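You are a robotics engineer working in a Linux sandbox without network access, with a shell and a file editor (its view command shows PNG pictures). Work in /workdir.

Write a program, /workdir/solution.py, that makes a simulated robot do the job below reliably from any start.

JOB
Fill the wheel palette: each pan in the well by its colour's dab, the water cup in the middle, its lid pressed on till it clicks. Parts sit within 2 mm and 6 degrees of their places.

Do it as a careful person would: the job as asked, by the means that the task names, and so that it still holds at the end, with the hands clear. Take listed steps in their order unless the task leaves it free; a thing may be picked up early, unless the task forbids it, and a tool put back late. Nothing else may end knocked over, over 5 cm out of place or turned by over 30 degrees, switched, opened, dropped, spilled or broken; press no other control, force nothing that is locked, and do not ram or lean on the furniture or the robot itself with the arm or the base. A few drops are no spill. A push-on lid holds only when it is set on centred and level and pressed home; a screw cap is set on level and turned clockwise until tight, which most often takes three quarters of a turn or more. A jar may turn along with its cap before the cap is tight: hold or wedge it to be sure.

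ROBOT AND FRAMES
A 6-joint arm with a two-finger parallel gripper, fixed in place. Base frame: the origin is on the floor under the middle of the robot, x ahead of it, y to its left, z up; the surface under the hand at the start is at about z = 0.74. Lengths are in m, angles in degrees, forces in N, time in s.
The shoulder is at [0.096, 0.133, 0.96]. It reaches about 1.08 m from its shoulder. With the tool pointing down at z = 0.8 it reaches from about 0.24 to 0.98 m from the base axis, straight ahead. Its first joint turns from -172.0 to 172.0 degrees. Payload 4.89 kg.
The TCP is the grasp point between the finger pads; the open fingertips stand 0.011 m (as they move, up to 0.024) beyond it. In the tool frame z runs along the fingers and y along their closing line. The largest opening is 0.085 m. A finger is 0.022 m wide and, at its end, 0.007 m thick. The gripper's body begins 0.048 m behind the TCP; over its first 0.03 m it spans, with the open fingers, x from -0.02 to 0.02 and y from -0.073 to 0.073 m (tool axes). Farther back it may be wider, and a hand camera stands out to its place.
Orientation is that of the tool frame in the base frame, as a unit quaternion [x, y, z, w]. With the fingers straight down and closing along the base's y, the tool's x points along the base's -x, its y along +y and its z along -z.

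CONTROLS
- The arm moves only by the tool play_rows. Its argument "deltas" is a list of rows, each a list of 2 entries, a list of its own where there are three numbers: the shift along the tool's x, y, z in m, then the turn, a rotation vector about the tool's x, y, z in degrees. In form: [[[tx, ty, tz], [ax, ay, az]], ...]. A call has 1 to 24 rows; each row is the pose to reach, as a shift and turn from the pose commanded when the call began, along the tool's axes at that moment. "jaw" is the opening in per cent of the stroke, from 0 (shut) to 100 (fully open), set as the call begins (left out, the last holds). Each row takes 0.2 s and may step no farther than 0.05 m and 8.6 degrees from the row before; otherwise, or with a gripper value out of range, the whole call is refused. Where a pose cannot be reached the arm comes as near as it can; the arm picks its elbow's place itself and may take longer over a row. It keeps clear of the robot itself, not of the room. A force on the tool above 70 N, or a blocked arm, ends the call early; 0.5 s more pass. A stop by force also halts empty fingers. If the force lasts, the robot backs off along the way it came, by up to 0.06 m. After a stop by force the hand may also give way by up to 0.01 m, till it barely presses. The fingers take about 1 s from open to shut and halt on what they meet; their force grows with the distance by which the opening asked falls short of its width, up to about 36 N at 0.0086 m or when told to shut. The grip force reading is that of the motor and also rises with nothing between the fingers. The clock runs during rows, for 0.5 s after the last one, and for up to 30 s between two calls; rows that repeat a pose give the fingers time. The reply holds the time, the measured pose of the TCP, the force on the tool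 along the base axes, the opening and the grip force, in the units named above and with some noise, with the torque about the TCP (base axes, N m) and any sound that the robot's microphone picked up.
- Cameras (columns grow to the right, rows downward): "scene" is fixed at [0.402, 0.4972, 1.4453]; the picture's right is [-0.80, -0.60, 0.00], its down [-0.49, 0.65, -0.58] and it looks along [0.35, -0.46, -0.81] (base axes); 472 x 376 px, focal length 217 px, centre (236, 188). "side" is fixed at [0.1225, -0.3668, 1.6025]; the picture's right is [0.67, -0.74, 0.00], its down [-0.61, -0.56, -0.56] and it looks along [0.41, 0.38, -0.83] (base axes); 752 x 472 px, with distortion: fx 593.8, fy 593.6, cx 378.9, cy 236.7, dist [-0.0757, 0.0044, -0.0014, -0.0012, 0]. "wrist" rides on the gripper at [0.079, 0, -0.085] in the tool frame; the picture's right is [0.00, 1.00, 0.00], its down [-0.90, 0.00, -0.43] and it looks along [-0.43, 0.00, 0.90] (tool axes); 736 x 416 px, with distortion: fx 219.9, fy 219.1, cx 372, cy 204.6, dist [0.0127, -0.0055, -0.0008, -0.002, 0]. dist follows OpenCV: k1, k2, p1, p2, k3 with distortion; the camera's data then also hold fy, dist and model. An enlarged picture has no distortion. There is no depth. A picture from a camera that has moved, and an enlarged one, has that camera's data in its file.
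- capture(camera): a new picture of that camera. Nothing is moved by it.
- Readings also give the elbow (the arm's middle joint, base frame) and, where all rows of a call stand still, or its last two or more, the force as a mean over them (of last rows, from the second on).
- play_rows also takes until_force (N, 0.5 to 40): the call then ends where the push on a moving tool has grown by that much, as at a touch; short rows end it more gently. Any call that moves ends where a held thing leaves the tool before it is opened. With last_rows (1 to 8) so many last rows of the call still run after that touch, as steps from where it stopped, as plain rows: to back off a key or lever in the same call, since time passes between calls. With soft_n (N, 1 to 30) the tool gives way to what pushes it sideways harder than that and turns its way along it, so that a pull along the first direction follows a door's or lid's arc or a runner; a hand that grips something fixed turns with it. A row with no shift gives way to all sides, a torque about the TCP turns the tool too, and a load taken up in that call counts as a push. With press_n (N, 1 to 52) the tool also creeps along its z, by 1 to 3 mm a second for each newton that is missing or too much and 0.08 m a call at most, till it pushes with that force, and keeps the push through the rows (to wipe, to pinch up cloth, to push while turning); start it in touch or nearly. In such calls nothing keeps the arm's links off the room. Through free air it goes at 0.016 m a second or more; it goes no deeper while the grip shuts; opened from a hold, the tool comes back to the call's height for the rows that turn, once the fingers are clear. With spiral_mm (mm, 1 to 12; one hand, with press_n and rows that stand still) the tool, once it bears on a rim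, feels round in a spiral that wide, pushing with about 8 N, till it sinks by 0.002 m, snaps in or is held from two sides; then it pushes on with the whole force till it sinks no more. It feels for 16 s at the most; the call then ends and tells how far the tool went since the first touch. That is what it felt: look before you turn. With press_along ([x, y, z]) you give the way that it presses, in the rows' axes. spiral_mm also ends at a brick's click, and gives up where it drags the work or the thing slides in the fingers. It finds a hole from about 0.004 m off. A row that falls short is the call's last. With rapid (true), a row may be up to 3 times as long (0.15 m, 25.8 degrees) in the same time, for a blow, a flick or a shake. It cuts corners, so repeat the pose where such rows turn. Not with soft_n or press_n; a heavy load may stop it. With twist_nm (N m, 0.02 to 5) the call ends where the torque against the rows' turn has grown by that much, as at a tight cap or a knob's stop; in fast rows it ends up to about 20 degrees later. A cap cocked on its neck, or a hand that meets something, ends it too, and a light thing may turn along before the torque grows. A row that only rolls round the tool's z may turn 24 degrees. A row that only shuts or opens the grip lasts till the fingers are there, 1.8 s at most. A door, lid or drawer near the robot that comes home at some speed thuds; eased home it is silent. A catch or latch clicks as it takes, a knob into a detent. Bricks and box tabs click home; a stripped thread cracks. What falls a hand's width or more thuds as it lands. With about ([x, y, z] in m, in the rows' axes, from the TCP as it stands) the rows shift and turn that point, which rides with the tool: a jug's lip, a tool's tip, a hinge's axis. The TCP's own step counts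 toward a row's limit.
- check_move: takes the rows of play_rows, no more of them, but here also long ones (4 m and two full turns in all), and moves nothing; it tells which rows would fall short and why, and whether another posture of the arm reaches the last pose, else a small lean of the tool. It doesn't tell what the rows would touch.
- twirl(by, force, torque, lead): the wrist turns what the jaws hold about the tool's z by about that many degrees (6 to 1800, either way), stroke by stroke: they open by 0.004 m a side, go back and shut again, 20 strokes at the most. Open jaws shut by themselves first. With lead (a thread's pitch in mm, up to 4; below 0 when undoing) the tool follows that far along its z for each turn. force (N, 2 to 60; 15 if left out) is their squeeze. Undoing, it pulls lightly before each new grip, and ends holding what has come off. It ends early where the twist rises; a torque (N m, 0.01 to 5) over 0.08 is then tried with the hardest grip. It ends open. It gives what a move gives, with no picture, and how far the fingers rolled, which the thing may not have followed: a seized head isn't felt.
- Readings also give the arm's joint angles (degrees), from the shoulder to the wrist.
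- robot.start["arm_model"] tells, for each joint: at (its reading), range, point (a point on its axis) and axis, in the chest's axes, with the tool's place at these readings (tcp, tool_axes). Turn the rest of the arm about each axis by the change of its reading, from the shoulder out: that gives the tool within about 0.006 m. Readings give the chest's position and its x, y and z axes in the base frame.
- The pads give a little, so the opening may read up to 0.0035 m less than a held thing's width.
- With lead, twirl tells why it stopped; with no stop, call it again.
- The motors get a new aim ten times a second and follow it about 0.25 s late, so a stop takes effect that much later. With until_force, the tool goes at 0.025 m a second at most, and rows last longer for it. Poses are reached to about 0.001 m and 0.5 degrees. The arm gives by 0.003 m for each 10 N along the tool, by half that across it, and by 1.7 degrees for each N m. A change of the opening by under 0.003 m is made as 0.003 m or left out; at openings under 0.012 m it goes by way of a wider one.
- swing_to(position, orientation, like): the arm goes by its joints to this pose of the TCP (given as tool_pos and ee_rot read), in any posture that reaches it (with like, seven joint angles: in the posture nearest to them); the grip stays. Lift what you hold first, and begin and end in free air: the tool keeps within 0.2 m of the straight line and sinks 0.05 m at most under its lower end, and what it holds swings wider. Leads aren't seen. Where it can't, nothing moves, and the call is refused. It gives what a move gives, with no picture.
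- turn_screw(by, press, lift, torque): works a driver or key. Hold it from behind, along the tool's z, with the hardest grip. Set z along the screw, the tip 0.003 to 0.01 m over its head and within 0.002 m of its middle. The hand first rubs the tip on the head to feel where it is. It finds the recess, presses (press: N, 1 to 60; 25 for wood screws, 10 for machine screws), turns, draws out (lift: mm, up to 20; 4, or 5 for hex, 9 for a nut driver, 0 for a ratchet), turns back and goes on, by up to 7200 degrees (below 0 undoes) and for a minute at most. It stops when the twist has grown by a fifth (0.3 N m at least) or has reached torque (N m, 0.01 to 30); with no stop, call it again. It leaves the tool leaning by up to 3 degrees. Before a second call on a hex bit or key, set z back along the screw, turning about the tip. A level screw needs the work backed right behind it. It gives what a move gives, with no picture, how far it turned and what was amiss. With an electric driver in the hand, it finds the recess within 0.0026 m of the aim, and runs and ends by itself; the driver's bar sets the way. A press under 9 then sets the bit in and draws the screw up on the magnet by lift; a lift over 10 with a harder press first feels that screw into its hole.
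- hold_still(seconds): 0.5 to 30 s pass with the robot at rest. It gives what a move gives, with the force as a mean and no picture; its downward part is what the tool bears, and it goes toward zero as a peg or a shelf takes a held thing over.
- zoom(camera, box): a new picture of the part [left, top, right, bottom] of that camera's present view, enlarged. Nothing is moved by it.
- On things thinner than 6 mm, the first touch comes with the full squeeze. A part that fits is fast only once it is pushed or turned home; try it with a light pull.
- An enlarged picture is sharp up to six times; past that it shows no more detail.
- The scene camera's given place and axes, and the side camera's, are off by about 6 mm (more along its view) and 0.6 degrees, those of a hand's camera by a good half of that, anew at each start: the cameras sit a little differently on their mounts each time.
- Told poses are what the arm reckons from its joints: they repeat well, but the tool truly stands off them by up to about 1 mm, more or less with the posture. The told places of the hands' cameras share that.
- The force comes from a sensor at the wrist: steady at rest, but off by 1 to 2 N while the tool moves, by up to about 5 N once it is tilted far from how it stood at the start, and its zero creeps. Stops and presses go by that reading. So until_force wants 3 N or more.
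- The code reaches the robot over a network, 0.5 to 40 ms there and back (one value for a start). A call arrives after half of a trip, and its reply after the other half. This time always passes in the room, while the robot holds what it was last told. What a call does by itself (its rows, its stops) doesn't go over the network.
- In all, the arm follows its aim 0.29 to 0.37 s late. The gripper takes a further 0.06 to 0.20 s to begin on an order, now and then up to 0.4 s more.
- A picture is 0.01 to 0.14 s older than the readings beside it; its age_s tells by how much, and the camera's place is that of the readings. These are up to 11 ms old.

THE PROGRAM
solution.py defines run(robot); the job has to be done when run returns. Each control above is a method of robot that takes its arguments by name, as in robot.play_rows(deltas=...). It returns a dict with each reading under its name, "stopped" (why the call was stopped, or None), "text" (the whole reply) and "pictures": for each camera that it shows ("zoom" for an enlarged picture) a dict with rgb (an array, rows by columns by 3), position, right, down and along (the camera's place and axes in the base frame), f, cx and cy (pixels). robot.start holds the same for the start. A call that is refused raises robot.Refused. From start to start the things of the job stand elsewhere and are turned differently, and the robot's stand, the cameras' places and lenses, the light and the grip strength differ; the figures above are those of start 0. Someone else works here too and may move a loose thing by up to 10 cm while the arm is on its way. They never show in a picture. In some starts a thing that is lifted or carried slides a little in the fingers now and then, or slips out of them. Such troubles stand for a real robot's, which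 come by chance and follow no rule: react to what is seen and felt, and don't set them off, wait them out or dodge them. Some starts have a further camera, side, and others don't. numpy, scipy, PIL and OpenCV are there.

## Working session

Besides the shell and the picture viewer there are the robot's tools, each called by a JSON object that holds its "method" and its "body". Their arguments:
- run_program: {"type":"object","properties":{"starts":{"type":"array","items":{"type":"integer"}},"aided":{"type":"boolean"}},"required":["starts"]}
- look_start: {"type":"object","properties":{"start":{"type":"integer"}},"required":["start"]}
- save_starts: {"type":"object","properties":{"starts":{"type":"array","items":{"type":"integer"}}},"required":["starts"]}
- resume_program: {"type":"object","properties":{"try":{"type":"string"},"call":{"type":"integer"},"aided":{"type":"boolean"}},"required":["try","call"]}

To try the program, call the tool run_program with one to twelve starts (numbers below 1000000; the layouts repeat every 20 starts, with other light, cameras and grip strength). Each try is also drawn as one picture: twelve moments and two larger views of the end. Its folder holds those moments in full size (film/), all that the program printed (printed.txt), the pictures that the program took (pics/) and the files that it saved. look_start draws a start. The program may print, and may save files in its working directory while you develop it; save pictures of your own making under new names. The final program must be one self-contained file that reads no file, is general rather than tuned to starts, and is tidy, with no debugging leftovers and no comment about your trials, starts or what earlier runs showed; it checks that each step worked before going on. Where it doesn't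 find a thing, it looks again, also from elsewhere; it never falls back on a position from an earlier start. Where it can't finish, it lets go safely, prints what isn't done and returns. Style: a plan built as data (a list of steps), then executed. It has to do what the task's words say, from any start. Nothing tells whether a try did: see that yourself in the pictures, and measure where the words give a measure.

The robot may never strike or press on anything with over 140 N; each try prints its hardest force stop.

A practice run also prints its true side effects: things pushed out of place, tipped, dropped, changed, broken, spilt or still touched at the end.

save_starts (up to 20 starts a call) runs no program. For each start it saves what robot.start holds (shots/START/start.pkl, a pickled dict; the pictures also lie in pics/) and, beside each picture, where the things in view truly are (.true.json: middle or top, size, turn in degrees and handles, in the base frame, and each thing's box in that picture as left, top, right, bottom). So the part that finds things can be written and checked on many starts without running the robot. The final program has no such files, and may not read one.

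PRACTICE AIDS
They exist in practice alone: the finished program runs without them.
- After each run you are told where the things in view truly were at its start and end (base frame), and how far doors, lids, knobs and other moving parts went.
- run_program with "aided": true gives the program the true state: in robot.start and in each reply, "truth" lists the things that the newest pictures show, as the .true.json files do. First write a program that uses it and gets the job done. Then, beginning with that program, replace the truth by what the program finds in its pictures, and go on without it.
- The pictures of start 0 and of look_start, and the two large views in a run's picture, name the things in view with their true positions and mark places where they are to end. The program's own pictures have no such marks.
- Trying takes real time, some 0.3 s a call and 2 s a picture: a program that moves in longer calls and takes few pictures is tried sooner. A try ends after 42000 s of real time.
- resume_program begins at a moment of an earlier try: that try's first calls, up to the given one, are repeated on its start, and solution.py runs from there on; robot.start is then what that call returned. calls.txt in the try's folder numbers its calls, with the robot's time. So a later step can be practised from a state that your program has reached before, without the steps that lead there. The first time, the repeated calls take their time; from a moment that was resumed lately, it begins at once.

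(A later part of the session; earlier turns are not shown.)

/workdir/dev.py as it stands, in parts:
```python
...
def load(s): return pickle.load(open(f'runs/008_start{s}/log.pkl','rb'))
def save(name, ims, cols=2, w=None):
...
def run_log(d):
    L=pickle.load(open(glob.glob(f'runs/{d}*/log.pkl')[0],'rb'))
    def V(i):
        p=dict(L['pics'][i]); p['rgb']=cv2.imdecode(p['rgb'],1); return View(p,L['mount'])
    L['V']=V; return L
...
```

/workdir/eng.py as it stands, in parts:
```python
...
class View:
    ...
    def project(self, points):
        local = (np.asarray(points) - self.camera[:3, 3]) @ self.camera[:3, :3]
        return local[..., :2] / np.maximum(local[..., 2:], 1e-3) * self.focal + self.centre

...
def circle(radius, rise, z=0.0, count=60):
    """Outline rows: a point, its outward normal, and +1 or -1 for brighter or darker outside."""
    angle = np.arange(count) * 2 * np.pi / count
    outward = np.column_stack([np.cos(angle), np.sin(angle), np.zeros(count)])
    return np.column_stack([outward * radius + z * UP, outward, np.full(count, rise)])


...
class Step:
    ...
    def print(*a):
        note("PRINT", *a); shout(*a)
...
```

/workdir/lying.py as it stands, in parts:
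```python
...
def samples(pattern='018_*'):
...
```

```bash
cd /workdir && cat src/50_job.py
```

```text
# ---------------------------------------------------------------- the job

LOOKOUT_Z = 1.05
LOOKOUTS = [(0.69, 0.03), (0.58, 0.03), (0.79, 0.03), (0.66, 0.22), (0.66, -0.18), (0.8, 0.2), (0.8, -0.16), (0.46, 0.03)]
SURVEY = [(-0.02, 0.21), (-0.02, -0.21), (0.06, 0.22), (0.06, 0), (0.06, -0.22), (-0.02, -0.4),
          (-0.14, -0.24), (-0.14, 0), (-0.14, 0.24), (-0.02, 0.38)]
CALIBRATION = [(0, 0, -0.02, 0.11), (0, 0, -0.13, 0), (0, 0, -0.02, -0.11), (75, 0, -0.02, 0), (0, -20, -0.02, 0),
               (0, 15, -0.02, 0), (-75, 0, -0.02, 0)]
CLOSE_VIEWS = [(-0.1, 0, 0), (-0.02, 0.05, 0), (-0.02, -0.05, 0)]
CLEAR_Z = PALETTE_Z + 0.05
MOST_YAW = 120
SQUEEZE = 9 * MM
NUDGES = MM * np.array([(0, 0), (0, 0), (0.6, 0), (-0.6, 0), (0, 0.5), (0, -0.5)])
HOOKING = [(2.2, 13, 5), (2.2, 9.5, 5), (-0.5, 9.5, 5), (-0.5, 7, 0), (0, 2.5, 0)]


@dataclass
class Hold:
    """A part between the fingers: its pose in the tool frame and its width there."""
    name: str
    pose: np.ndarray
    width: float
    room: float


class Job:
    """What is known of the scene, and the steps that change it."""

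    def __init__(self, robot):
        self.arm = Arm(robot)
        self.palette = self.board = self.dab_edges = self.hold = None
        self.paints, self.seats = {}, {}
        self.places, self.seated = {}, {}

    # ---- looking

    def spot_palette(self):
        """Looks from place to place; yields each view of the palette with its rough pose."""
        first = [] if self.palette is None else [self.palette[:2, 3] - (0.01, 0)]
        for x, y in first + LOOKOUTS:
            self.arm.travel(hand_pose((x, y, LOOKOUT_Z)), LOOKOUT_Z)
            view = self.arm.look_ahead()
            rough = spot_palette(view)
            if rough is not None:
                yield view, rough

    def study_palette(self):
        """Finds the palette, calibrates the camera on it and reads which paint each well is for."""
        _, rough = next(self.spot_palette(), (None, None))
        if rough is None:
            raise Setback("the palette isn't in sight")
        views = []
        for yaw, pitch, *shift in CALIBRATION:
            self.arm.travel(hand_pose(rough[:3, 3], yaw, pitch) @ frame((*shift, -0.12)), CLEAR_Z + 0.05)
            views.append(self.arm.look(rough[:3, 3], 1.7))
        self.arm.mount, self.palette = calibrate(views, rough)
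        self.board = frame(self.palette[:3, 3] + (5 * MM, 0, -PALETTE_HEIGHT))
        self.dab_edges = trace_dabs(views, self.palette)
        dabs = read_dabs(views, self.palette)
        costs = [[unlikeness(paint_of(colour, 225), dab) for dab in dabs] for colour in PAINTS.values()]
        for name, well in zip(PAINTS, linear_sum_assignment(costs)[1]):
            self.paints[name] = dabs[well]
            self.seats[name] = WELLS[well] @ frame((PAN.size[2] - WELL_DEPTH) * UP)
        self.seats["cup"] = frame((CUP.size[2] - WELL_DEPTH) * UP)
        self.seats["lid"] = self.seats["cup"] @ frame(LID_THICKNESS * UP)

    def marks(self):
        """The palette's outline rows that no seated part covers."""
        covered = [self.seats[name][:2, 3] for name in self.seated]
        return np.vstack([self.dab_edges] + [edges for edges in WELL_EDGES + [MIDDLE_EDGE] if all(
            norm(edges[:, :2].mean(axis=0) - middle) > 5 * MM for middle in covered)])

    def track_palette(self, view, guess=None):
        """Renews the palette's pose from a view; False if it isn't about where it was."""
        marks = self.marks()
        for name in self.seated:
            view.hide(carry(self.where(name), SHAPES[name].hull()), MM)
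        pose, share = fit_outline([view], lambda eye: marks, self.palette if guess is None else guess,
                                  (4, 2.5, 1.5, 1, 0.6), (4, 4, 1, 0.2, 0.2, 3))
        note("track", twist(inv(self.palette) @ pose), share)
        if share > 0.6:
            self.palette = pose
        return share > 0.6

    def refind_palette(self):
        """Finds a palette that has been moved; its dabs tell which way round it stands."""
        for view, rough in self.spot_palette():
            dabs = read_dabs([view], rough)
            wells = {name: round(heading(self.seats[name]) / 40) for name in PAINTS}
            turn = min(range(9), key=lambda k: sum(
                unlikeness(self.paints[name], dabs[(well + k) % 9]) for name, well in wells.items()))
            rough[2, 3] = self.palette[2, 3]
            if self.track_palette(view, rough @ spin(40 * turn)):
                return
        raise Setback("the palette isn't in sight")

    def where(self, name):
        return self.palette @ self.seated[name] if name in self.seated else self.places.get(name)

    def painted(self, pose):
        """Whether a patch of colour there would be a dab or a picture on the leaflet."""
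        x, y = pose[:2, 3] - self.board[:2, 3]
        return (x > 0.145 and abs(y) < 0.3) or min(apart(pose, self.palette @ dab) for dab in DABS) < 6 * MM

    def sight(self, view, name, z):
        if name in PAINTS:
            return sight_pans(view, z, self.paints, self.painted)
        return sight_round(view, z, name)

    def notice(self, view):
        """Notes where a wide view shows the loose parts, unless a better pose is known."""
        for name in self.seated:
            view.hide(carry(self.where(name), SHAPES[name].hull()))
        seen = {}
        for name in ("red", "cup", "lid"):
            seen.update(self.sight(view, name, self.board[2, 3] + SHAPES[name].size[2] - 2 * MM))
        for name, pose in seen.items():
            if name not in self.places or apart(pose, self.places[name]) > 10 * MM:
                self.places[name] = pose
        return seen

    def look_round(self, stations):
        for offset in stations:
            self.arm.travel(hand_pose((*self.board[:2, 3] + offset, LOOKOUT_Z)), CLEAR_Z + 0.1, opening=STROKE)
            yield self.notice(self.arm.look_ahead())

    def survey(self):
        """Looks over both halves of the board."""
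        list(self.look_round(SURVEY[:2]))

    def measure(self, name, guess):
        """The exact pose of a part near a guess, from two close views; None if it isn't there."""
        shape = SHAPES[name]
        yaw = 0 if shape.round else wrap(heading(guess), 180)
        for _ in range(3):
            above = hand_pose((*guess[:2, 3], max(CLEAR_Z + 0.02, guess[2, 3] + 0.06)), yaw)
            views, sightings = [], []
            for shift in CLOSE_VIEWS:
                self.arm.travel(above @ frame(shift), CLEAR_Z + 0.02, opening=STROKE)
                views.append(self.arm.look(guess[:3, 3], 2.6 if shape.round else 3.4))
                sightings.append(self.sight(views[-1], name, guess[2, 3]).get(name))
            seen = [pose for pose in sightings if pose is not None]
            if seen:
                start = seen[0].copy()
                if len(seen) > 1:
                    start[:3, 3] = triangulate([view for view, pose in zip(views, sightings) if pose is not None],
                                               [pose[:3, 3] for pose in seen])
                pose, share = fit_part(shape, views, start)
                note("measure", name, len(seen), twist(pose), share, "dz", (pose[2, 3] - self.palette[2, 3]) / MM, tilt(pose))
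                if share > 0.6 and -15 * MM < pose[2, 3] - self.palette[2, 3] < 60 * MM:
                    return levelled(pose) if tilt(pose) < 4.5 else pose
            guess = self.notice(self.arm.look(guess[:3, 3], 1.4)).get(name)
            if guess is None:
                return None
            yaw = wrap(yaw + 60, 180)
        return None

    def find(self, name):
        """Measures a part where it was last seen, or else looks for it from place to place."""
        pose = self.measure(name, self.places[name]) if name in self.places else None
        if pose is None:
            self.places.pop(name, None)
            for seen in self.look_round(SURVEY):
                pose = self.measure(name, seen[name]) if name in seen else None
                if pose is not None:
                    break
            else:
                raise Setback("it isn't in sight")
        self.places[name] = pose
        return pose

    # ---- choosing grips

    def room_for(self, points, ignore, sunk=False):
        """The least distance from the points to the things about, and to what they lie on."""
        things = [(SHAPES[name], self.where(name)) for name in SHAPES if name not in ignore]
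        things.append((LEAFLET, self.board @ LEAFLET_BY_BOARD))
        floors = [(TABLE, self.board @ frame(-BOARD_SIZE[2] * UP)), (BOARD, self.board), (PALETTE, self.palette)]
        return min([shape.distance(pose, points) for shape, pose in things if pose is not None]
                   + [shape.distance(pose, points) + 2 * MM for shape, pose in floors if not sunk])

    def room_for_hand(self, tool, openings, ignore, sunk=False):
        hand = np.vstack([HAND_BODY] + [finger(opening, side) for opening in openings for side in (1, -1)])
        return self.room_for(carry(tool, hand), ignore, sunk)

    def grips(self, name, pose):
        """Ways to take a part, best first: (merit, tool pose, width, room a side for the fingers)."""
        shape, options = SHAPES[name], []
        turns = np.arange(0, 360, 15 if shape.round else 90)
        for turn, room, shift, less in product(turns, (7, 4, 2), [0] if shape.round else (0, 4, -4), (0, 0.3)):
            crosswise = not shape.round and turn % 180 != 0
            width = shape.size[0 if crosswise else 1]
            height = fingertip(width) - shape.grip_depth * (1 - less)
            tool = pose @ spin(turn) @ frame((shift * MM, 0, height)) @ DOWNWARD
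            yaw = abs(heading(tool @ DOWNWARD))
            if yaw <= MOST_YAW:
                free = self.room_for_hand(tool, (width + 2 * room * MM, width), [name]) / MM
                merit = (min(free, 6) + 2 * min(free, 2) + 0.4 * room - 0.4 * abs(shift) - 5 * less
                         - 2.5 * crosswise - yaw / 100 + 20 * tool[2, 0])
                if free > 0:
                    options.append((merit, tool, width, room * MM))
        return sorted(options, key=lambda option: -option[0])

    def hand_for(self, target):
        """The tool pose that brings the held part to a target, turned the handiest way."""
        turns = np.arange(0, 360, 10 if SHAPES[self.hold.name].round else 180)
        tools = [target @ spin(turn) @ inv(self.hold.pose) for turn in turns]
        openings = (self.hold.width + 6 * MM,)
        return max(tools, key=lambda tool: min(self.room_for_hand(tool, openings, [self.hold.name, "cup"], True), 3 * MM)
                   / MM - abs(heading(tool @ DOWNWARD)) / 30)

    # ---- handling

    def pick(self, name):
        arm, shape, pose = self.arm, SHAPES[name], self.places[name]
        self.notice(arm.look(pose[:3, 3], 1.4))
        self.places[name] = pose
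        for merit, tool, width, room in self.grips(name, pose)[:40]:
            if arm.reaches(tool):
                break
        else:
            raise Setback("there is no room to take it")
        note("grip", name, merit, heading(tool @ DOWNWARD), width, room)
        arm.travel(back(tool, shape.grip_depth + 22 * MM), CLEAR_Z + 0.02, opening=width + 2 * room)
        view = arm.look(pose[:3, 3], 3)
        now, share = fit_outline([view], shape.outline, pose, (2, 1, 0.6), (2, 2, 0.01, 0.01, 0.01, 2))
        note("confirm", twist(inv(pose) @ now), share)
        if share < 0.5 or apart(now, pose) > 2 * MM:
            raise Setback("it has been moved")
        tool = now @ inv(pose) @ tool
        arm.move(back(tool, shape.grip_depth + 5 * MM))
        if not arm.move(tool, step=3 * MM, until_force=5):
            raise Setback("the fingers met something")
        arm.set_jaws(width - SQUEEZE)
        held = twist(inv(arm.pose) @ now @ inv(now) @ tool)
        held = frame((held[0], 0, held[2]), (0, held[4], 0)) @ inv(tool) @ now
        self.hold = Hold(name, held, width, room)
        note("held", arm.opening, twist(inv(arm.pose) @ tool))
        self.check_hold()
        del self.places[name]
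        arm.move(back(arm.aim, 12 * MM), step=6 * MM)

    def check_hold(self):
        if abs(self.arm.opening - self.hold.width) > 3.6 * MM:
            if self.arm.opening < self.hold.width:
                self.places[self.hold.name] = levelled(self.arm.pose @ self.hold.pose)
                self.places[self.hold.name][2, 3] = self.palette[2, 3]
            self.let_go()
            raise Setback("it isn't between the fingers")

    def let_go(self):
        self.arm.set_jaws(max(self.arm.opening, self.hold.width) + 2 * min(self.hold.room, 4 * MM))
        self.arm.move(back(self.arm.aim, SHAPES[self.hold.name].grip_depth + 8 * MM), step=6 * MM)
        self.hold = None

    def carry_to(self, tool):
        """Takes the held part to a tool pose, clear of everything on the board."""
        below = carry(self.hold.pose, SHAPES[self.hold.name].foot())[:, 2].max()
        way = np.linspace(self.arm.pose[:2, 3], tool[:2, 3], 30)
        tops = [carry(self.where(name), SHAPES[name].hull())[:, 2].max() for name in SHAPES
                if self.where(name) is not None and norm(way - self.where(name)[:2, 3], axis=1).min() < 0.09]
        arrived = self.arm.travel(tool, max(tops + [self.palette[2, 3] + 8 * MM]) + 9 * MM + below, step=25 * MM)
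        self.check_hold()
        if not arrived:
            raise Setback("the arm didn't get there")

    def see_hold(self, top=None):
        """Renews the held part's place in the fingers from a picture, given its height if that was felt."""
        arm, shape = self.arm, SHAPES[self.hold.name]
        pose = arm.pose @ self.hold.pose
        if top is not None:
            pose[2, 3] = top
        view = arm.look(pose[:3, 3], 3 if shape.round else 5, mask=False)
        image = [60 * np.log(view.white + 6)]
        free, share = fit_outline([view], shape.outline, pose, (5, 3, 2, 1, 0.6), (3, 3, 2, 4, 4, 1), image)
        pose[:3, 3] = view.on_plane(view.project(free[:3, 3]), pose[2, 3])
        outline = shape.outline if shape.round else lambda eye: PAN_INSIDE[facing(PAN_INSIDE, eye) > -0.3]
        pose, _ = fit_outline([view], outline, pose, (1, 0.6, 0.4), (1, 1, 0.01, 0.01, 0.01, 0.5), image)
        slid = norm(carry(inv(self.hold.pose) @ inv(arm.pose), pose[:3, 3]))
        note("in hand", twist(inv(self.hold.pose) @ inv(arm.pose) @ pose), share, "free", twist(inv(pose) @ free))
        if share < 0.5 or slid > 4.5 * MM or tilt(inv(pose) @ free) > 9:
            raise Setback("it has slid in the fingers")
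        self.hold.pose = inv(arm.pose) @ pose

    def see_palette(self):
        """Renews the palette's pose with a part in the hand."""
        view = self.arm.look(self.palette[:3, 3], 1.5)
        view.hide(carry(self.arm.pose @ self.hold.pose, SHAPES[self.hold.name].hull()))
        return self.track_palette(view)

    def hover(self, seat, lift):
        """Brings the held part over its seat, and makes sure of both."""
        self.carry_to(back(self.hand_for(self.palette @ seat), lift))
        if not self.see_palette():
            raise Setback("the palette has been moved")
        self.see_hold()

    def lower_into_well(self, seat):
        """Feels the held part into its well; where it meets the rim it is lifted and tried beside."""
        arm, shape = self.arm, SHAPES[self.hold.name]
        for nudge in NUDGES:
            home = self.hand_for(self.palette @ seat) @ frame((*nudge, 0))
            error = arm.home_in(back(home, WELL_DEPTH + 1.2 * MM), carry(self.hold.pose, shape.foot()), 0.25 * MM)
            self.check_hold()
            arm.move(back(arm.aim, -WELL_DEPTH - 3.2 * MM), step=MM, pressing=True, until_force=4)
            note("probe", nudge / MM, "err", error / MM, "off", twist(inv(home) @ arm.pose), "F", arm.force)
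            if arm.pose[2, 3] - home[2, 3] < 2.4 * MM:
                return
            if self.see_palette():
                self.see_hold(self.palette[2, 3] + shape.size[2])
            arm.move(back(arm.aim, 4 * MM))
        raise Setback("it won't go into its well")

    def lower_onto_cup(self, seat):
        """Hooks the held lid's edge over the cup and swings it level; failing that, feels round for the fit."""
        arm = self.arm
        home = self.hand_for(self.palette @ seat)
        skirt = frame(carry(self.hold.pose, -LID.size[2] * UP))

        def poised(ahead, above, lean):
            return home @ frame((ahead * MM, 0, -above * MM)) @ skirt @ spin(-lean, (0, 1, 0)) @ inv(skirt)

        arm.home_in(poised(*HOOKING[0]), skirt[None, :3, 3], 0.3 * MM)
        self.check_hold()
        for stage in HOOKING[1:]:
            arm.move(poised(*stage), step=0.7 * MM, until_force=4)
        note("hook", twist(inv(home) @ arm.pose), arm.force)
        if arm.pose[2, 3] - home[2, 3] > 4.5 * MM:
            arm.move(back(arm.aim, 4 * MM), poised(0, 12, 0), step=2 * MM)
            arm.feel_round(6, 3 * MM)
            note("spiral", twist(inv(home) @ arm.pose), arm.force)
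            if arm.pose[2, 3] - home[2, 3] > 3.5 * MM:
                arm.move(back(arm.aim, 10 * MM), step=MM)
                raise Setback("it won't go over the cup")
            arm.move(poised(0, 3, 0), step=MM, until_force=6)

    def press_lid(self, seat):
        """Pushes on the lid's middle with shut fingers, harder and harder, till it clicks home."""
        arm = self.arm
        home = hand_pose(carry(self.palette @ seat, fingertip(0) * UP))
        arm.travel(back(home, 22 * MM), CLEAR_Z + 0.02)
        arm.set_jaws(0)
        self.track_palette(arm.look(self.palette[:3, 3], 1.5))
        home = hand_pose(carry(self.palette @ seat, fingertip(0) * UP))
        arm.home_in(back(home, 14 * MM), np.zeros((1, 3)), 0.6 * MM)
        free, clicks = arm.force, arm.clicks
        arm.move(back(home, -2 * MM), step=2 * MM, until_force=4)
        for _ in range(16):
            push, height = arm.force[2] - free[2], arm.pose[2, 3] - home[2, 3]
            note("press", twist(inv(home) @ arm.pose), arm.force - free, arm.clicks)
            if push > (52 if height < 2.8 * MM else 8) or (push > 18 and arm.clicks > clicks):
                break
            arm.move(back(arm.aim, -1.8 * MM), step=MM, pressing=True)
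        arm.move(back(home, 25 * MM), step=8 * MM)

    def put_down(self):
        """Sets the held part on a free spot of the board."""
        name, shape = self.hold.name, SHAPES[self.hold.name]
        ring = circle(0.035, 0, 6 * MM, count=16)[:, :3]
        spots = [self.board @ frame((x, y, 0)) for x in np.linspace(-0.085, 0.06, 8) for y in np.linspace(-0.27, 0.27, 28)]
        spot = max(spots, key=lambda spot: min(self.room_for(carry(spot, np.vstack([ring, 0.5 * ring])), [name], True),
                                               apart(spot, self.palette) - PALETTE_RADIUS - 0.035, 0.025)
                   - 0.02 * apart(spot, self.arm.pose))
        target = spot @ frame(shape.size[2] * UP) @ spin(heading(self.hold.pose @ DOWNWARD))
        tool = self.hand_for(target)
        self.carry_to(back(tool, 12 * MM))
        self.arm.move(back(tool, -3 * MM), step=1.5 * MM, until_force=4)
        self.places[name] = target
        self.let_go()

    def recover(self):
        """After a setback: empties the hand, lifts it clear and makes sure of the palette."""
        if self.hold is not None:
            try:
                self.put_down()
            except Setback:
                pass
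        if self.hold is None and self.arm.pose[2, 3] < CLEAR_Z:
            self.arm.move(back(self.arm.aim, 25 * MM), step=10 * MM)
        if self.palette is not None and self.hold is None:
            self.refind_palette()

    def sits(self, name):
        """Finds and measures a part, and tells whether it lies in its seat."""
        self.seated.pop(name, None)
        pose, seat = self.find(name), self.palette @ self.seats[name]
        turned = 0 if SHAPES[name].round else abs(wrap(heading(pose) - heading(seat), 180))
        note("seat", name, twist(inv(seat) @ pose), tilt(pose))
        if apart(pose, seat) < 1.6 * MM and abs(pose[2, 3] - seat[2, 3]) < 1.3 * MM and max(tilt(pose), turned) < 4:
            self.seated[name] = self.seats[name].copy()
            self.seated[name][:2, 3] = carry(inv(self.palette), pose[:3, 3])[:2]
        return name in self.seated

    def confirm_seat(self, name):
        self.places[name] = self.palette @ self.seats[name]
        if not self.sits(name):
            raise Setback("it doesn't sit in its place")

    # ---- the steps

    def fill_well(self, name):
        if self.sits(name):
            return
        self.pick(name)
        self.hover(self.seats[name], 16 * MM)
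        self.lower_into_well(self.seats[name])
        self.let_go()
        self.confirm_seat(name)

    def fit_lid(self, name):
        self.seats[name][:2, 3] = self.seated["cup"][:2, 3]
        if not self.sits(name):
            self.pick(name)
            self.hover(self.seats[name], 20 * MM)
            self.lower_onto_cup(self.seats[name])
            self.let_go()
        self.press_lid(self.seats[name])
        self.confirm_seat(name)

    def withdraw(self):
        self.arm.travel(hand_pose((*self.palette[:2, 3] - (0.01, 0), LOOKOUT_Z)), LOOKOUT_Z, opening=STROKE)
```

```bash
cd /workdir && ls runs | tr '\n' ' ' && echo && grep -l -i "left\b\|slip\|no longer" runs/*/notes.txt | head -20; grep -h "STOP" runs/009*/notes.txt runs/010*/notes.txt runs/011*/notes.txt | grep -v -i "touch\|push\|snap" | cut -c1-220 | head -20
```

```text
002_start1 003_start1 004_start0 005_start0 006_start0 007_start0 008_start12 008_start14 008_start18 008_start19 008_start2 008_start4 008_start7 008_start8 009_start0 010_start1 010_start2 010_start3 010_start4 010_start5 010_start6 010_start7 010_start8 011_start23 011_start28 011_start29 011_start30 011_start31 011_start33 011_start35 011_start36 012_start23 013_start23 014_start33 015_start33 016_start33 017_start33 018_start2 018_start3 018_start5 018_start6 018_start7 018_start8 
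runs/009_start0/notes.txt
runs/011_start23/notes.txt
runs/011_start29/notes.txt
runs/018_start2/notes.txt
runs/018_start7/notes.txt
  STOP stopped in row 5: the held thing left the tool; the commanded pose is now the measured one None t 283.700 [0.5518, -0.0905, 0.8349] [-0.1, -1.1, -0.3] 0.011
  STOP stopped in row 5: the force on the tool changed by as much as was asked; the commanded pose now lies on the row's line, as far along as the tool got None t 504.400 [0.5991, 0.087, 0.7887] [0.0, -0.9, 0.2] 0.020
  STOP stopped in row 7: the held thing left the tool; the commanded pose is now the measured one None t 545.000 [0.5991, 0.0878, 0.8112] [0.2, 0.0, -0.4] 0.011
  STOP stopped in row 12: the force on the tool changed by as much as was asked; the commanded pose now lies on the row's line, as far along as the tool got None t 789.400 [0.5879, 0.0257, 0.814] [0.8, -0.3, 3.1] 0.050
  STOP stopped in row 9: the force on the tool changed by as much as was asked; the commanded pose now lies on the row's line, as far along as the tool got None t 801.100 [0.5889, 0.026, 0.823] [0.3, -0.5, 0.1] 0.000
  STOP stopped in row 9: the force on the tool changed by None t 67.700 [0.6509, -0.0362, 0.7857] [-0.7, 0.6, 0.8] 0.020  #51
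  STOP stopped in row 9: the force on the tool changed by None t 110.400 [0.6874, -0.014, 0.7856] [0.2, 0.1, 0.6] 0.020  #84
  STOP stopped in row 9: the force on the tool changed by None t 147.100 [0.7014, 0.0251, 0.7859] [0.1, 0.3, 0.6] 0.020  #114
  STOP stopped in row 9: the force on the tool changed by None t 184.100 [0.581, 0.0467, 0.7869] [-0.2, 1.1, 0.7] 0.031  #143
  STOP stopped in row 8: the force on the tool changed by None t 218.100 [0.5811, 0.0041, 0.7857] [0.3, 0.5, 0.2] 0.020  #171
  STOP stopped in row 9: the force on the tool changed by None t 284.600 [0.6877, 0.0656, 0.7853] [0.6, 0.7, 0.7] 0.020  #229
  STOP stopped in row 9: the force on the tool changed by None t 432.400 [0.6394, 0.026, 0.7964] [-0.1, 1.1, 0.0] 0.043  #347
  STOP stopped in row 5: the force on the tool changed by None t 471.600 [0.6398, 0.0251, 0.8214] [-0.4, 0.9, 0.8] 0.050  #379
  STOP stopped in row 9: the force on the tool changed by None t 483.800 [0.6396, 0.0257, 0.8235] [-0.5, 0.4, 0.8] 0.000  #385
  STOP stopped in row 6: the force on the tool changed by None t 64.300 [0.6501, -0.0849, 0.7893] [-0.7, -0.1, 0.2] 0.020  #42
  STOP stopped in row 4: the force on the tool changed by None t 68.800 [0.6505, -0.0851, 0.7892] [-0.5, -0.2, 0.4] 0.020  #47
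  STOP stopped in row 5: the force on the tool changed by None t 73.400 [0.6503, -0.0849, 0.789] [-0.8, -0.1, 0.1] 0.020  #52
  STOP stopped in row 4: the force on the tool changed by None t 85.400 [0.6504, -0.0861, 0.7902] [-0.5, 0.1, 0.1] 0.020  #62
  STOP stopped in row 6: the force on the tool changed by None t 104.600 [0.6503, -0.085, 0.7894] [-0.7, 0.4, 0.4] 0.020  #75
  STOP stopped in row 4: the force on the tool changed by None t 114.300 [0.6506, -0.0861, 0.7904] [-0.2, 0.0, 0.3] 0.020  #83
```

```bash
cd /workdir && cat dev.py lying.py kin.py && cat exp/drop.py && ls exp
```

```text
import pickle, numpy as np, cv2, glob, os, importlib, sys
os.system('cat src/*.py > eng.py')
from eng import *
STARTS=[2,4,7,8,12,14,18,19]
def load(s): return pickle.load(open(f'runs/008_start{s}/log.pkl','rb'))
def save(name, ims, cols=2, w=None):
    ims=[np.clip(i,0,255).astype(np.uint8) for i in ims]
    ims=[np.dstack([i]*3) if i.ndim==2 else i for i in ims]
    if w: ims=[cv2.resize(i,(w,int(i.shape[0]*w/i.shape[1])),interpolation=cv2.INTER_AREA if i.shape[1]>w else cv2.INTER_CUBIC) for i in ims]
    H=max(i.shape[0] for i in ims); W=max(i.shape[1] for i in ims)
    rows=(len(ims)+cols-1)//cols
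    out=np.zeros((rows*H,cols*W,3),np.uint8)
    for k,i in enumerate(ims): out[k//cols*H:k//cols*H+i.shape[0],k%cols*W:k%cols*W+i.shape[1]]=i
    cv2.imwrite(f'v/{name}.png',out[...,::-1])
def true_pose(t):
    return np.array(t['centre'])
def run_log(d):
    L=pickle.load(open(glob.glob(f'runs/{d}*/log.pkl')[0],'rb'))
    def V(i):
        p=dict(L['pics'][i]); p['rgb']=cv2.imdecode(p['rgb'],1); return View(p,L['mount'])
    L['V']=V; return L
def draw(v,pts,col=(255,0,0),im=None):
    im=v.rgb.copy() if im is None else im
    for u in v.project(pts): cv2.circle(im,tuple(np.clip(u,-999,9999).round().astype(int).tolist()),1,col,-1)
    return im
from dev import *
import re, ast
def samples(pattern='018_*'):
    for f in sorted(glob.glob(f'runs/{pattern}/notes.txt')):
        r=f.split('/')[1]; L=run_log(r); pics=[]
        for l in open(f):
            if l.startswith('  pic'): pics.append(int(l.split()[1]))
            if l.startswith('DROP'): wide=pics[-1]+1
            if l.startswith('LIES'): t=ast.literal_eval(l[l.index('{'):l.index('}')+1])
            if l.startswith('VIEWS'):
                n=l.split()[1]
                if t['size'][0]>0.047: n='lid'
                yield r,L,n,t,wide,pics[-3:]
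if __name__=='__main__':
    ims=[]
    for k,(r,L,n,t,w,p) in enumerate(samples()):
        if t['tilt']<30: continue
        v=L['V'](p[1]); im=cv2.getRectSubPix(v.rgb,(240,240),tuple(map(float,v.project(np.array(t['centre'])))))
        im=np.ascontiguousarray(im.astype(np.uint8)); cv2.putText(im,f"{k} {r[-1]} {n} {t['tilt']}",(3,15),0,0.55,(255,0,0),2); ims.append(im)
    save('a',ims,6)
from dev import *
np.set_printoptions(precision=1,suppress=True,linewidth=170)
def model(s): return pickle.load(open(f'shots/{s}/start.pkl','rb'))
def fk(S,q,all=False):
    M=S['arm_model']; T=frame(S['chest position']); pts=[]
    for at,p,ax,a in zip(M['at'],M['point'],M['axis'],q):
        p=np.array(p); pts.append(carry(T,p)); T=T@frame(p)@spin(a-at,ax)@frame(-p)
    tool=np.eye(4); tool[:3,3]=M['tcp']; tool[:3,:3]=np.array(M['tool_axes']).T
    return (T@tool,np.array(pts)) if all else T@tool
def ik(S,goal,q,n=25):
    q=np.array(q,float); start=fk(S,q); way=twist(inv(start)@goal)
    for k in range(1,n+1):
        g=start@frame(way[:3]*k/n,way[3:]*k/n)
        for _ in range(3):
            e=lambda q:twist(inv(g)@fk(S,q)); e0=e(q)
            J=np.column_stack([(e(q+1e-3*u)-e0)/1e-3 for u in np.eye(7)]); q=q-np.linalg.lstsq(J,e0,rcond=1e-6)[0]
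    return q
if __name__=='__main__':
  import re
  for s in (2,3,5,6,7,8):
    S=model(s); lines=[l for l in open(f'runs/018_start{s}/notes.txt') if l.startswith('DROP') or 'passed its' in l]
    for a,b in zip(lines,lines[1:]+['']):
        if a.startswith('DROP'):
            x=np.array(re.search(r'\[(.*?)\]',a)[1].split(),float); T=frame(x[:3]/1e3,x[3:]/57.3)
            q=ik(S,hand_pose(T[:3,3]),S['joint angles'],5); q=ik(S,T,q)
            print(s,'BAD' if 'passed' in b else 'ok ',q,(fk(S,q,True)[1][4:,2]-0.74)*1e3,'back',-T[:3,2].round(2)*100)


def experiment(robot):
    import random
    job = Job(robot); arm = job.arm
    job.study_palette(); job.survey()
    rnd = random.Random(float(job.palette[0, 3]))
    for name in list(PAINTS)[:3]:
        try: job.fill_well(name)
        except Setback: job.recover()
    for name in list(SHAPES)[3:]:
        try:
            job.find(name); job.pick(name)
        except Setback as e:
            note("skip", name, e); job.recover(); continue
        side = rnd.choice((1, -1))
        on = rnd.random() < 0.55
        x, y = (rnd.uniform(-.06, .04), rnd.uniform(-.07, .07)) if on else (rnd.uniform(-.1, .04), side * rnd.uniform(.1, .22))
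        pitch = rnd.uniform(62, 78)
        tool = hand_pose(job.palette[:3, 3] + (x, y, rnd.uniform(.067, .085)), rnd.choice((90, -90)), pitch)
        if carry(tool, (0.079, 0, 0))[2] < tool[2, 3]: note("CAMERA DOWN"); break
        tool = tool @ spin(rnd.choice((0, 0, 20, -20)))
        high = tool.copy(); high[2, 3] = 0.9
        if not arm.reaches(high): note("unreachable")
        arm.travel(tool, 0.9)
        note("DROP", name, twist(arm.pose), arm.stopped)
        arm.set_jaws(STROKE); job.hold = None
        arm.travel(hand_pose((*job.board[:2, 3] + (-0.02, y), LOOKOUT_Z)), LOOKOUT_Z)
        arm.look_ahead()
        r = robot.capture(camera="scene")
        for t in r["truth"]:
            if t["name"].split()[0] == name or t["name"].endswith(name):
                c = np.array(t.get("middle", t.get("centre")))
                note("LIES", name, {k: v for k, v in t.items() if k not in ("name", "box")})
                above = hand_pose((c[0] + rnd.uniform(-.006, .006), c[1] + rnd.uniform(-.006, .006), CLEAR_Z + 0.03))
                if c[2] > 0.7:
                    for shift in CLOSE_VIEWS:
                        arm.travel(above @ frame(shift), CLEAR_Z + 0.02, opening=STROKE)
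                        arm.look(c, 2.4)
                    note("VIEWS", name, c)
drop.py
lid1.py
lid2.py
lid3.py
```

```bash
cd /workdir && grep -h -B6 -A8 "held thing left" runs/011_start23/notes.txt runs/011_start29/notes.txt | cut -c1-200 | head -60; cat runs/011_start23/calls.txt | sed -n '355,362p' | cut -c1-250
```

```text
seat lid [94.83 -324.22 -40.18 12.44 0.20 -0.05] 12.508  #351
  pic 122  #352
grip lid 16.256 -74.673 0.050 0.007  #353
  pic 123  #355
confirm [0.43 0.14 0.00 -0.00 -0.00 -0.00] 0.933  #355
held 0.051 [0.20 0.05 0.76 0.31 0.05 -0.25]  #358
  STOP stopped in row 4: the held thing left the tool; th None t 443.600 [0.7213, -0.3088, 0.8324] [0.8, -0.2, 0.3] 0.041  #360
PRINT press the lid on the cup: it isn't between the fingers  #362
  pic 124  #364
track [0.33 0.28 -0.40 -0.07 -0.01 -0.00] 1.000  #364
  pic 125  #366
  pic 126  #368
  pic 127  #370
  pic 128  #371
  pic 129  #373
--
seat red [-17.64 230.76 -7.31 0.02 -0.00 -179.96] 0.000  #133
  pic 49  #134
grip red 12.798 0.159 0.020 0.007  #135
  pic 50  #137
confirm [0.57 -0.09 -0.00 0.00 0.00 -0.19] 0.906  #137
held 0.020 [0.35 -0.45 0.49 -0.23 0.11 0.03]  #140
  STOP stopped in row 7: the held thing left the tool; th None t 189.600 [0.7925, 0.24, 0.8063] [-0.1, 0.6, 1.0] 0.010  #142
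PRINT put the red pan in its well: it isn't between the fingers  #144
  pic 51  #146
track [-0.13 -0.20 -0.00 0.00 -0.01 -0.01] 1.000  #146
  pic 52  #148
  pic 53  #150
  pic 54  #152
measure red 2 [788.91 296.07 760.69 0.37 1.50 -179.86] 1.000 dz 0.349 0.987  #152
seat red [-12.36 168.96 -7.66 0.00 -0.00 -179.97] 0.000  #152
355 435.4 s zoom
356 436.6 s play_rows
357 438.7 s play_rows
358 440.7 s play_rows
359 442.1 s play_rows
360 443.6 s play_rows
361 445.6 s play_rows
362 447.2 s play_rows
```

```bash
cd /workdir && python lying.py && python - <<'E'
from lying import *
for k,(r,L,n,t,w,p) in enumerate(samples()):
    if t['tilt']>30: print(k,r,n,t,w,p)
E
```

```text
0 018_start2 blue {'centre': [0.74, -0.131, 0.785], 'size': [0.031, 0.02, 0.012], 'yaw': 75.0, 'tilt': 36, 'foot_top_z': [0.774, 0.796]} 45 [46, 47, 48]
3 018_start3 blue {'centre': [0.562, 0.025, 0.77], 'size': [0.031, 0.02, 0.012], 'yaw': 3.0, 'tilt': 90, 'foot_top_z': [0.76, 0.78]} 45 [46, 47, 48]
4 018_start3 teal {'centre': [0.611, -0.124, 0.762], 'size': [0.031, 0.02, 0.012], 'yaw': 73.0, 'tilt': 40, 'foot_top_z': [0.747, 0.776]} 54 [55, 56, 57]
6 018_start3 brown {'centre': [0.73, -0.151, 0.758], 'size': [0.031, 0.02, 0.012], 'yaw': 40.0, 'tilt': 90, 'foot_top_z': [0.748, 0.768]} 72 [73, 74, 75]
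10 018_start5 blue {'centre': [0.779, -0.039, 0.766], 'size': [0.031, 0.02, 0.012], 'yaw': -3.0, 'tilt': 180, 'foot_top_z': [0.76, 0.772]} 45 [46, 47, 48]
11 018_start5 green {'centre': [0.788, -0.091, 0.77], 'size': [0.031, 0.02, 0.012], 'yaw': 0.0, 'tilt': 90, 'foot_top_z': [0.76, 0.78]} 76 [77, 78, 79]
15 018_start5 cup {'centre': [0.762, -0.669, 0.762], 'size': [0.044, 0.044, 0.04], 'yaw': 103.0, 'tilt': 90, 'foot_top_z': [0.735, 0.789]} 116 [117, 118, 119]
17 018_start6 blue {'centre': [0.526, 0.21, 0.746], 'size': [0.031, 0.02, 0.012], 'yaw': -157.0, 'tilt': 180, 'foot_top_z': [0.74, 0.752]} 41 [42, 43, 44]
19 018_start6 green {'centre': [0.739, 0.12, 0.771], 'size': [0.031, 0.02, 0.012], 'yaw': 120.0, 'tilt': 90, 'foot_top_z': [0.756, 0.787]} 59 [60, 61, 62]
20 018_start6 brown {'centre': [0.727, 0.054, 0.775], 'size': [0.031, 0.02, 0.012], 'yaw': 106.0, 'tilt': 90, 'foot_top_z': [0.76, 0.791]} 68 [69, 70, 71]
22 018_start6 purple {'centre': [0.652, 0.227, 0.754], 'size': [0.031, 0.02, 0.012], 'yaw': -90.0, 'tilt': 180, 'foot_top_z': [0.748, 0.76]} 86 [87, 88, 89]
23 018_start6 cup {'centre': [0.742, -0.002, 0.77], 'size': [0.044, 0.044, 0.04], 'yaw': 4.0, 'tilt': 90, 'foot_top_z': [0.748, 0.793]} 95 [96, 97, 98]
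25 018_start6 lid {'centre': [0.678, -0.047, 0.757], 'size': [0.051, 0.05, 0.012], 'yaw': -17.0, 'tilt': 172, 'foot_top_z': [0.747, 0.767]} 107 [108, 109, 110]
26 018_start7 blue {'centre': [0.668, 0.015, 0.77], 'size': [0.031, 0.02, 0.012], 'yaw': 167.0, 'tilt': 90, 'foot_top_z': [0.76, 0.78]} 45 [46, 47, 48]
28 018_start7 green {'centre': [0.715, 0.01, 0.77], 'size': [0.031, 0.02, 0.012], 'yaw': -136.0, 'tilt': 125, 'foot_top_z': [0.756, 0.784]} 67 [68, 69, 70]
29 018_start7 pink {'centre': [0.762, 0.134, 0.754], 'size': [0.031, 0.02, 0.012], 'yaw': -94.0, 'tilt': 180, 'foot_top_z': [0.748, 0.76]} 92 [93, 94, 95]
30 018_start7 cup {'centre': [0.753, 0.037, 0.782], 'size': [0.044, 0.044, 0.04], 'yaw': -6.0, 'tilt': 90, 'foot_top_z': [0.756, 0.807]} 107 [108, 109, 110]
33 018_start8 blue {'centre': [0.661, 0.284, 0.754], 'size': [0.031, 0.02, 0.012], 'yaw': 26.0, 'tilt': 180, 'foot_top_z': [0.748, 0.76]} 57 [58, 59, 60]
35 018_start8 green {'centre': [0.736, 0.007, 0.754], 'size': [0.031, 0.02, 0.012], 'yaw': 99.0, 'tilt': 180, 'foot_top_z': [0.748, 0.76]} 75 [76, 77, 78]
36 018_start8 brown {'centre': [0.738, 0.111, 0.769], 'size': [0.031, 0.02, 0.012], 'yaw': 134.0, 'tilt': 96, 'foot_top_z': [0.756, 0.782]} 84 [85, 86, 87]
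37 018_start8 pink {'centre': [0.779, 0.155, 0.766], 'size': [0.031, 0.02, 0.012], 'yaw': -166.0, 'tilt': 180, 'foot_top_z': [0.76, 0.772]} 93 [94, 95, 96]
```

View /workdir/v/a.png

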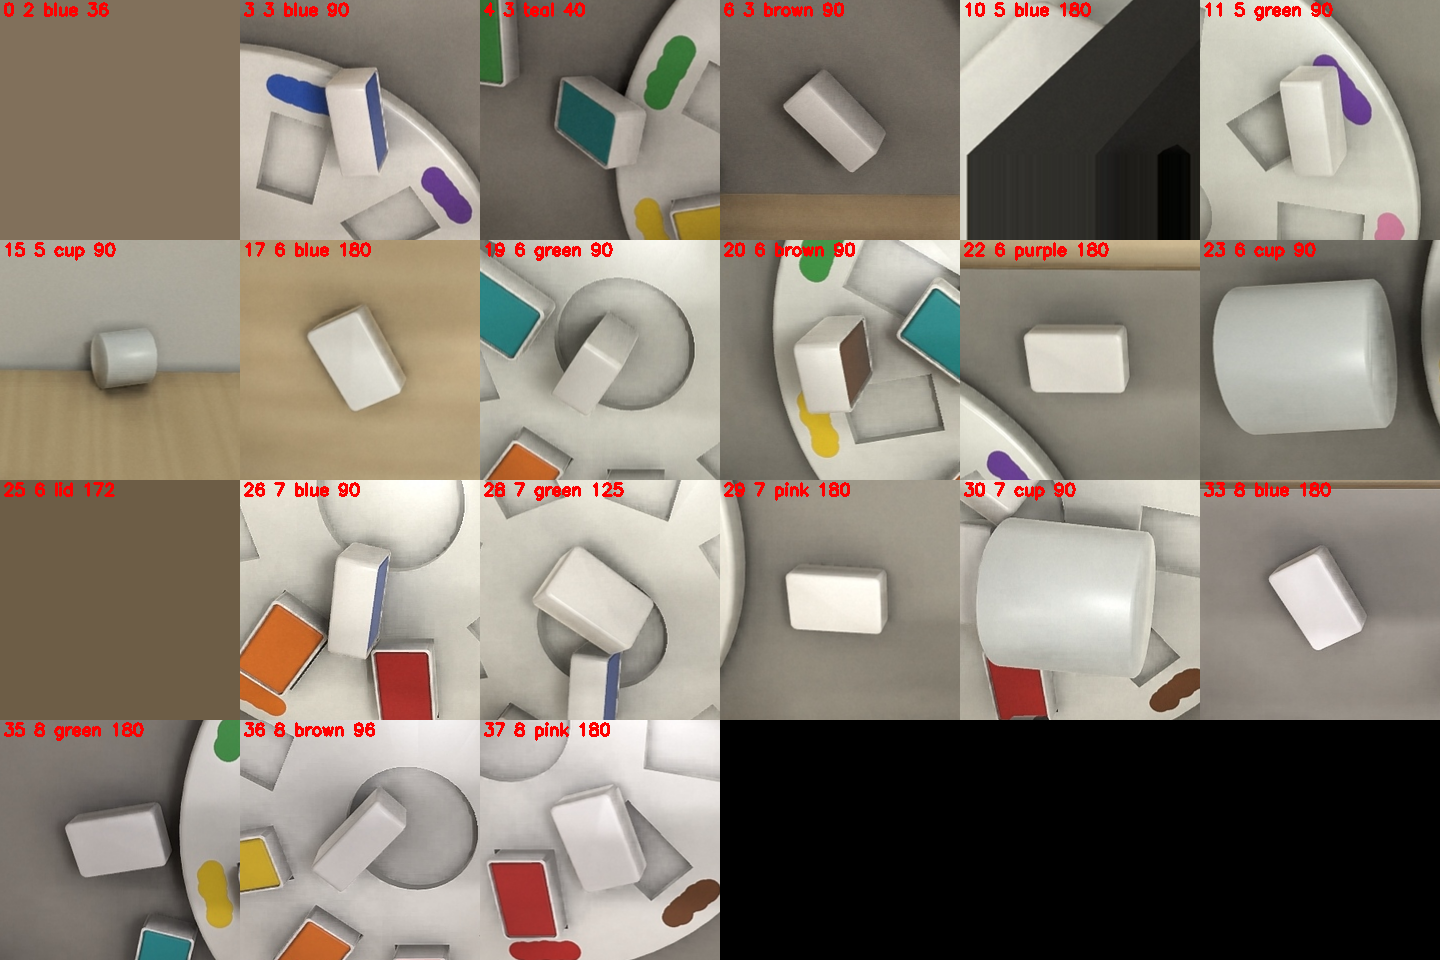

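```bash
cd /workdir && python - <<'E'
from lying import *
S=list(samples())
ims=[]
for k in (3,17,22,33,35,37):
    r,L,n,t,w,p=S[k]; v=L['V'](w); print(v.rgb.shape, v.focal, v.camera[:3,3].round(3))
    im=v.rgb.copy(); u=v.project(np.array(t['centre'])); cv2.circle(im,tuple(u.astype(int).tolist()),30,(255,0,0),1); ims.append(im)
save('b',ims,2,w=760)
E
```

```text
(416, 736, 3) 396.1 [0.547 0.04  1.138]
(416, 736, 3) 396.1 [0.65  0.237 1.132]
(416, 736, 3) 396.1 [0.649 0.23  1.132]
(416, 736, 3) 396.1 [0.644 0.282 1.14 ]
(416, 736, 3) 396.1 [ 0.644 -0.03   1.14 ]
(416, 736, 3) 396.1 [0.644 0.137 1.139]
```

View /workdir/v/b.png

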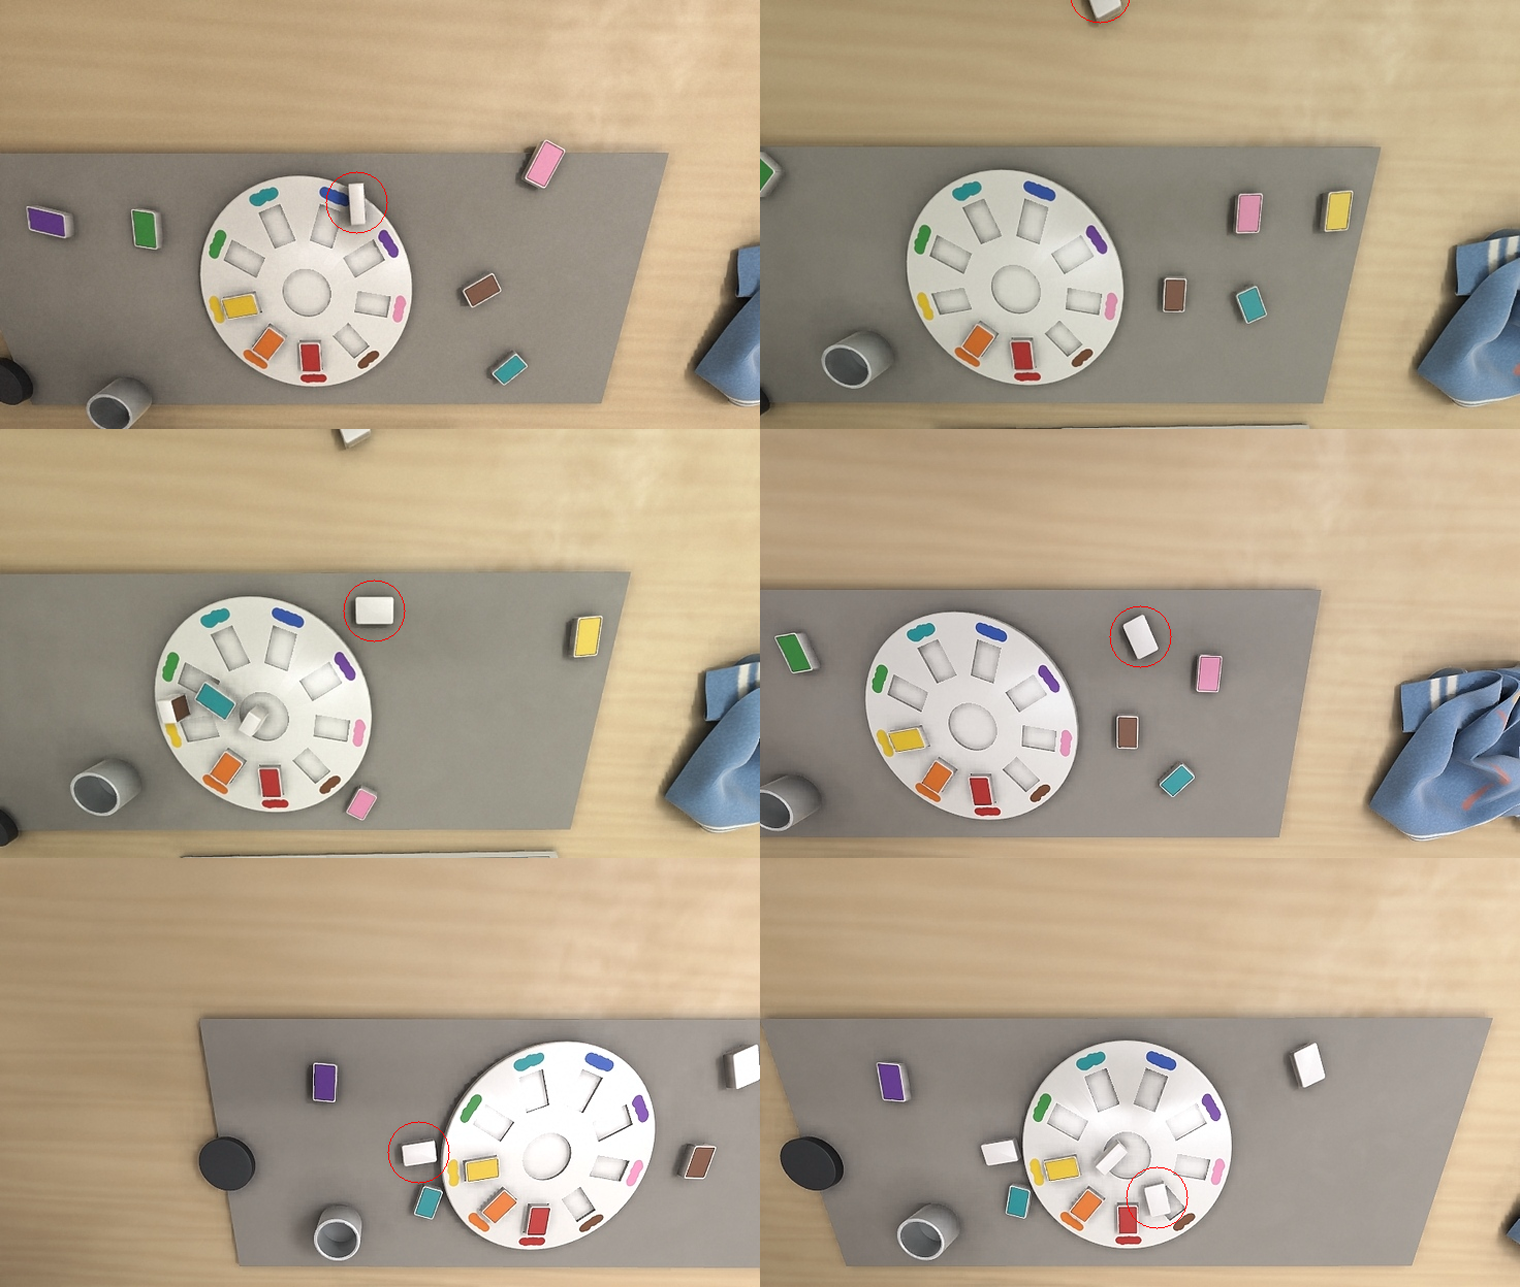

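```bash
cd /workdir && python - <<'E'
from dev import *
L=run_log('011_start23'); ims=[]
for i in (119,120,121,129,130,131,136,137,138):
    v=L['V'](i); im=v.rgb[:,160:576]; ims.append(255*np.clip(im/110,0,1)**0.7)
for r in ('011_start28','011_start30','011_start33'):
    L=run_log(r); v=L['V'](len(L['pics'])-2); ims.append(255*np.clip(v.rgb[:,160:576]/110,0,1)**0.7)
save('a',ims,6,w=250)
import json,glob
t=json.load(open(glob.glob('shots/2/pics/*scene*.true.json')[0]))
for x in (t if isinstance(t,list) else t.get('things',t)): print(str(x)[:170])
E
```

```text
{'name': 'red watercolour pan', 'centre': [0.564, 0.135, 0.754], 'size': [0.031, 0.02, 0.012], 'yaw': 115.0, 'tilt': 0, 'foot_top_z': [0.748, 0.76], 'box': [153, 223, 162
{'name': 'orange watercolour pan', 'centre': [0.534, -0.254, 0.754], 'size': [0.031, 0.02, 0.012], 'yaw': 177.0, 'tilt': 0, 'foot_top_z': [0.748, 0.76], 'box': [203, 291,
{'name': 'yellow watercolour pan', 'centre': [0.661, 0.252, 0.754], 'size': [0.031, 0.02, 0.012], 'yaw': 22.0, 'tilt': 0, 'foot_top_z': [0.748, 0.76], 'box': [162, 202, 1
{'name': 'green watercolour pan', 'centre': [0.513, -0.066, 0.751], 'size': [0.031, 0.02, 0.012], 'yaw': 177.0, 'tilt': 20, 'foot_top_z': [0.74, 0.761], 'box': [165, 258,
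{'name': 'teal watercolour pan', 'centre': [0.653, 0.2, 0.754], 'size': [0.031, 0.02, 0.012], 'yaw': -6.0, 'tilt': 0, 'foot_top_z': [0.748, 0.76], 'box': [166, 207, 173, 
{'name': 'blue watercolour pan', 'centre': [0.587, 0.297, 0.751], 'size': [0.031, 0.02, 0.012], 'yaw': 41.0, 'tilt': 18, 'foot_top_z': [0.74, 0.762]}
{'name': 'purple watercolour pan', 'centre': [0.601, -0.218, 0.754], 'size': [0.031, 0.02, 0.012], 'yaw': 33.0, 'tilt': 0, 'foot_top_z': [0.748, 0.76], 'box': [214, 269, 
{'name': 'pink watercolour pan', 'centre': [0.574, 0.219, 0.754], 'size': [0.031, 0.02, 0.012], 'yaw': 18.0, 'tilt': 0, 'foot_top_z': [0.748, 0.76], 'box': [147, 213, 156
{'name': 'brown watercolour pan', 'centre': [0.727, 0.11, 0.754], 'size': [0.031, 0.02, 0.012], 'yaw': -22.0, 'tilt': 0, 'foot_top_z': [0.748, 0.76], 'box': [189, 209, 19
{'name': 'water cup', 'centre': [0.674, -0.184, 0.768], 'size': [0.044, 0.044, 0.04], 'yaw': -90.0, 'tilt': 0, 'foot_top_z': [0.748, 0.788], 'box': [221, 243, 234, 261]}
{'name': 'cup lid', 'centre': [0.685, -0.264, 0.754], 'size': [0.051, 0.05, 0.012], 'yaw': -132.0, 'tilt': 0, 'foot_top_z': [0.748, 0.76], 'box': [239, 259, 254, 275]}
{'name': 'painting cloth', 'centre': [0.661, 0.457, 0.76], 'corners': [[0.588, 0.495, 0.749], [0.602, 0.376, 0.747], [0.727, 0.377, 0.747], [0.755, 0.563, 0.758]], 'top_z
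{'name': 'wheel palette', 'centre': [0.639, -0.024, 0.754], 'size': [0.195, 0.194, 0.012], 'yaw': -90.0, 'tilt': 0, 'foot_top_z': [0.748, 0.76], 'box': [168, 219, 218, 25
```

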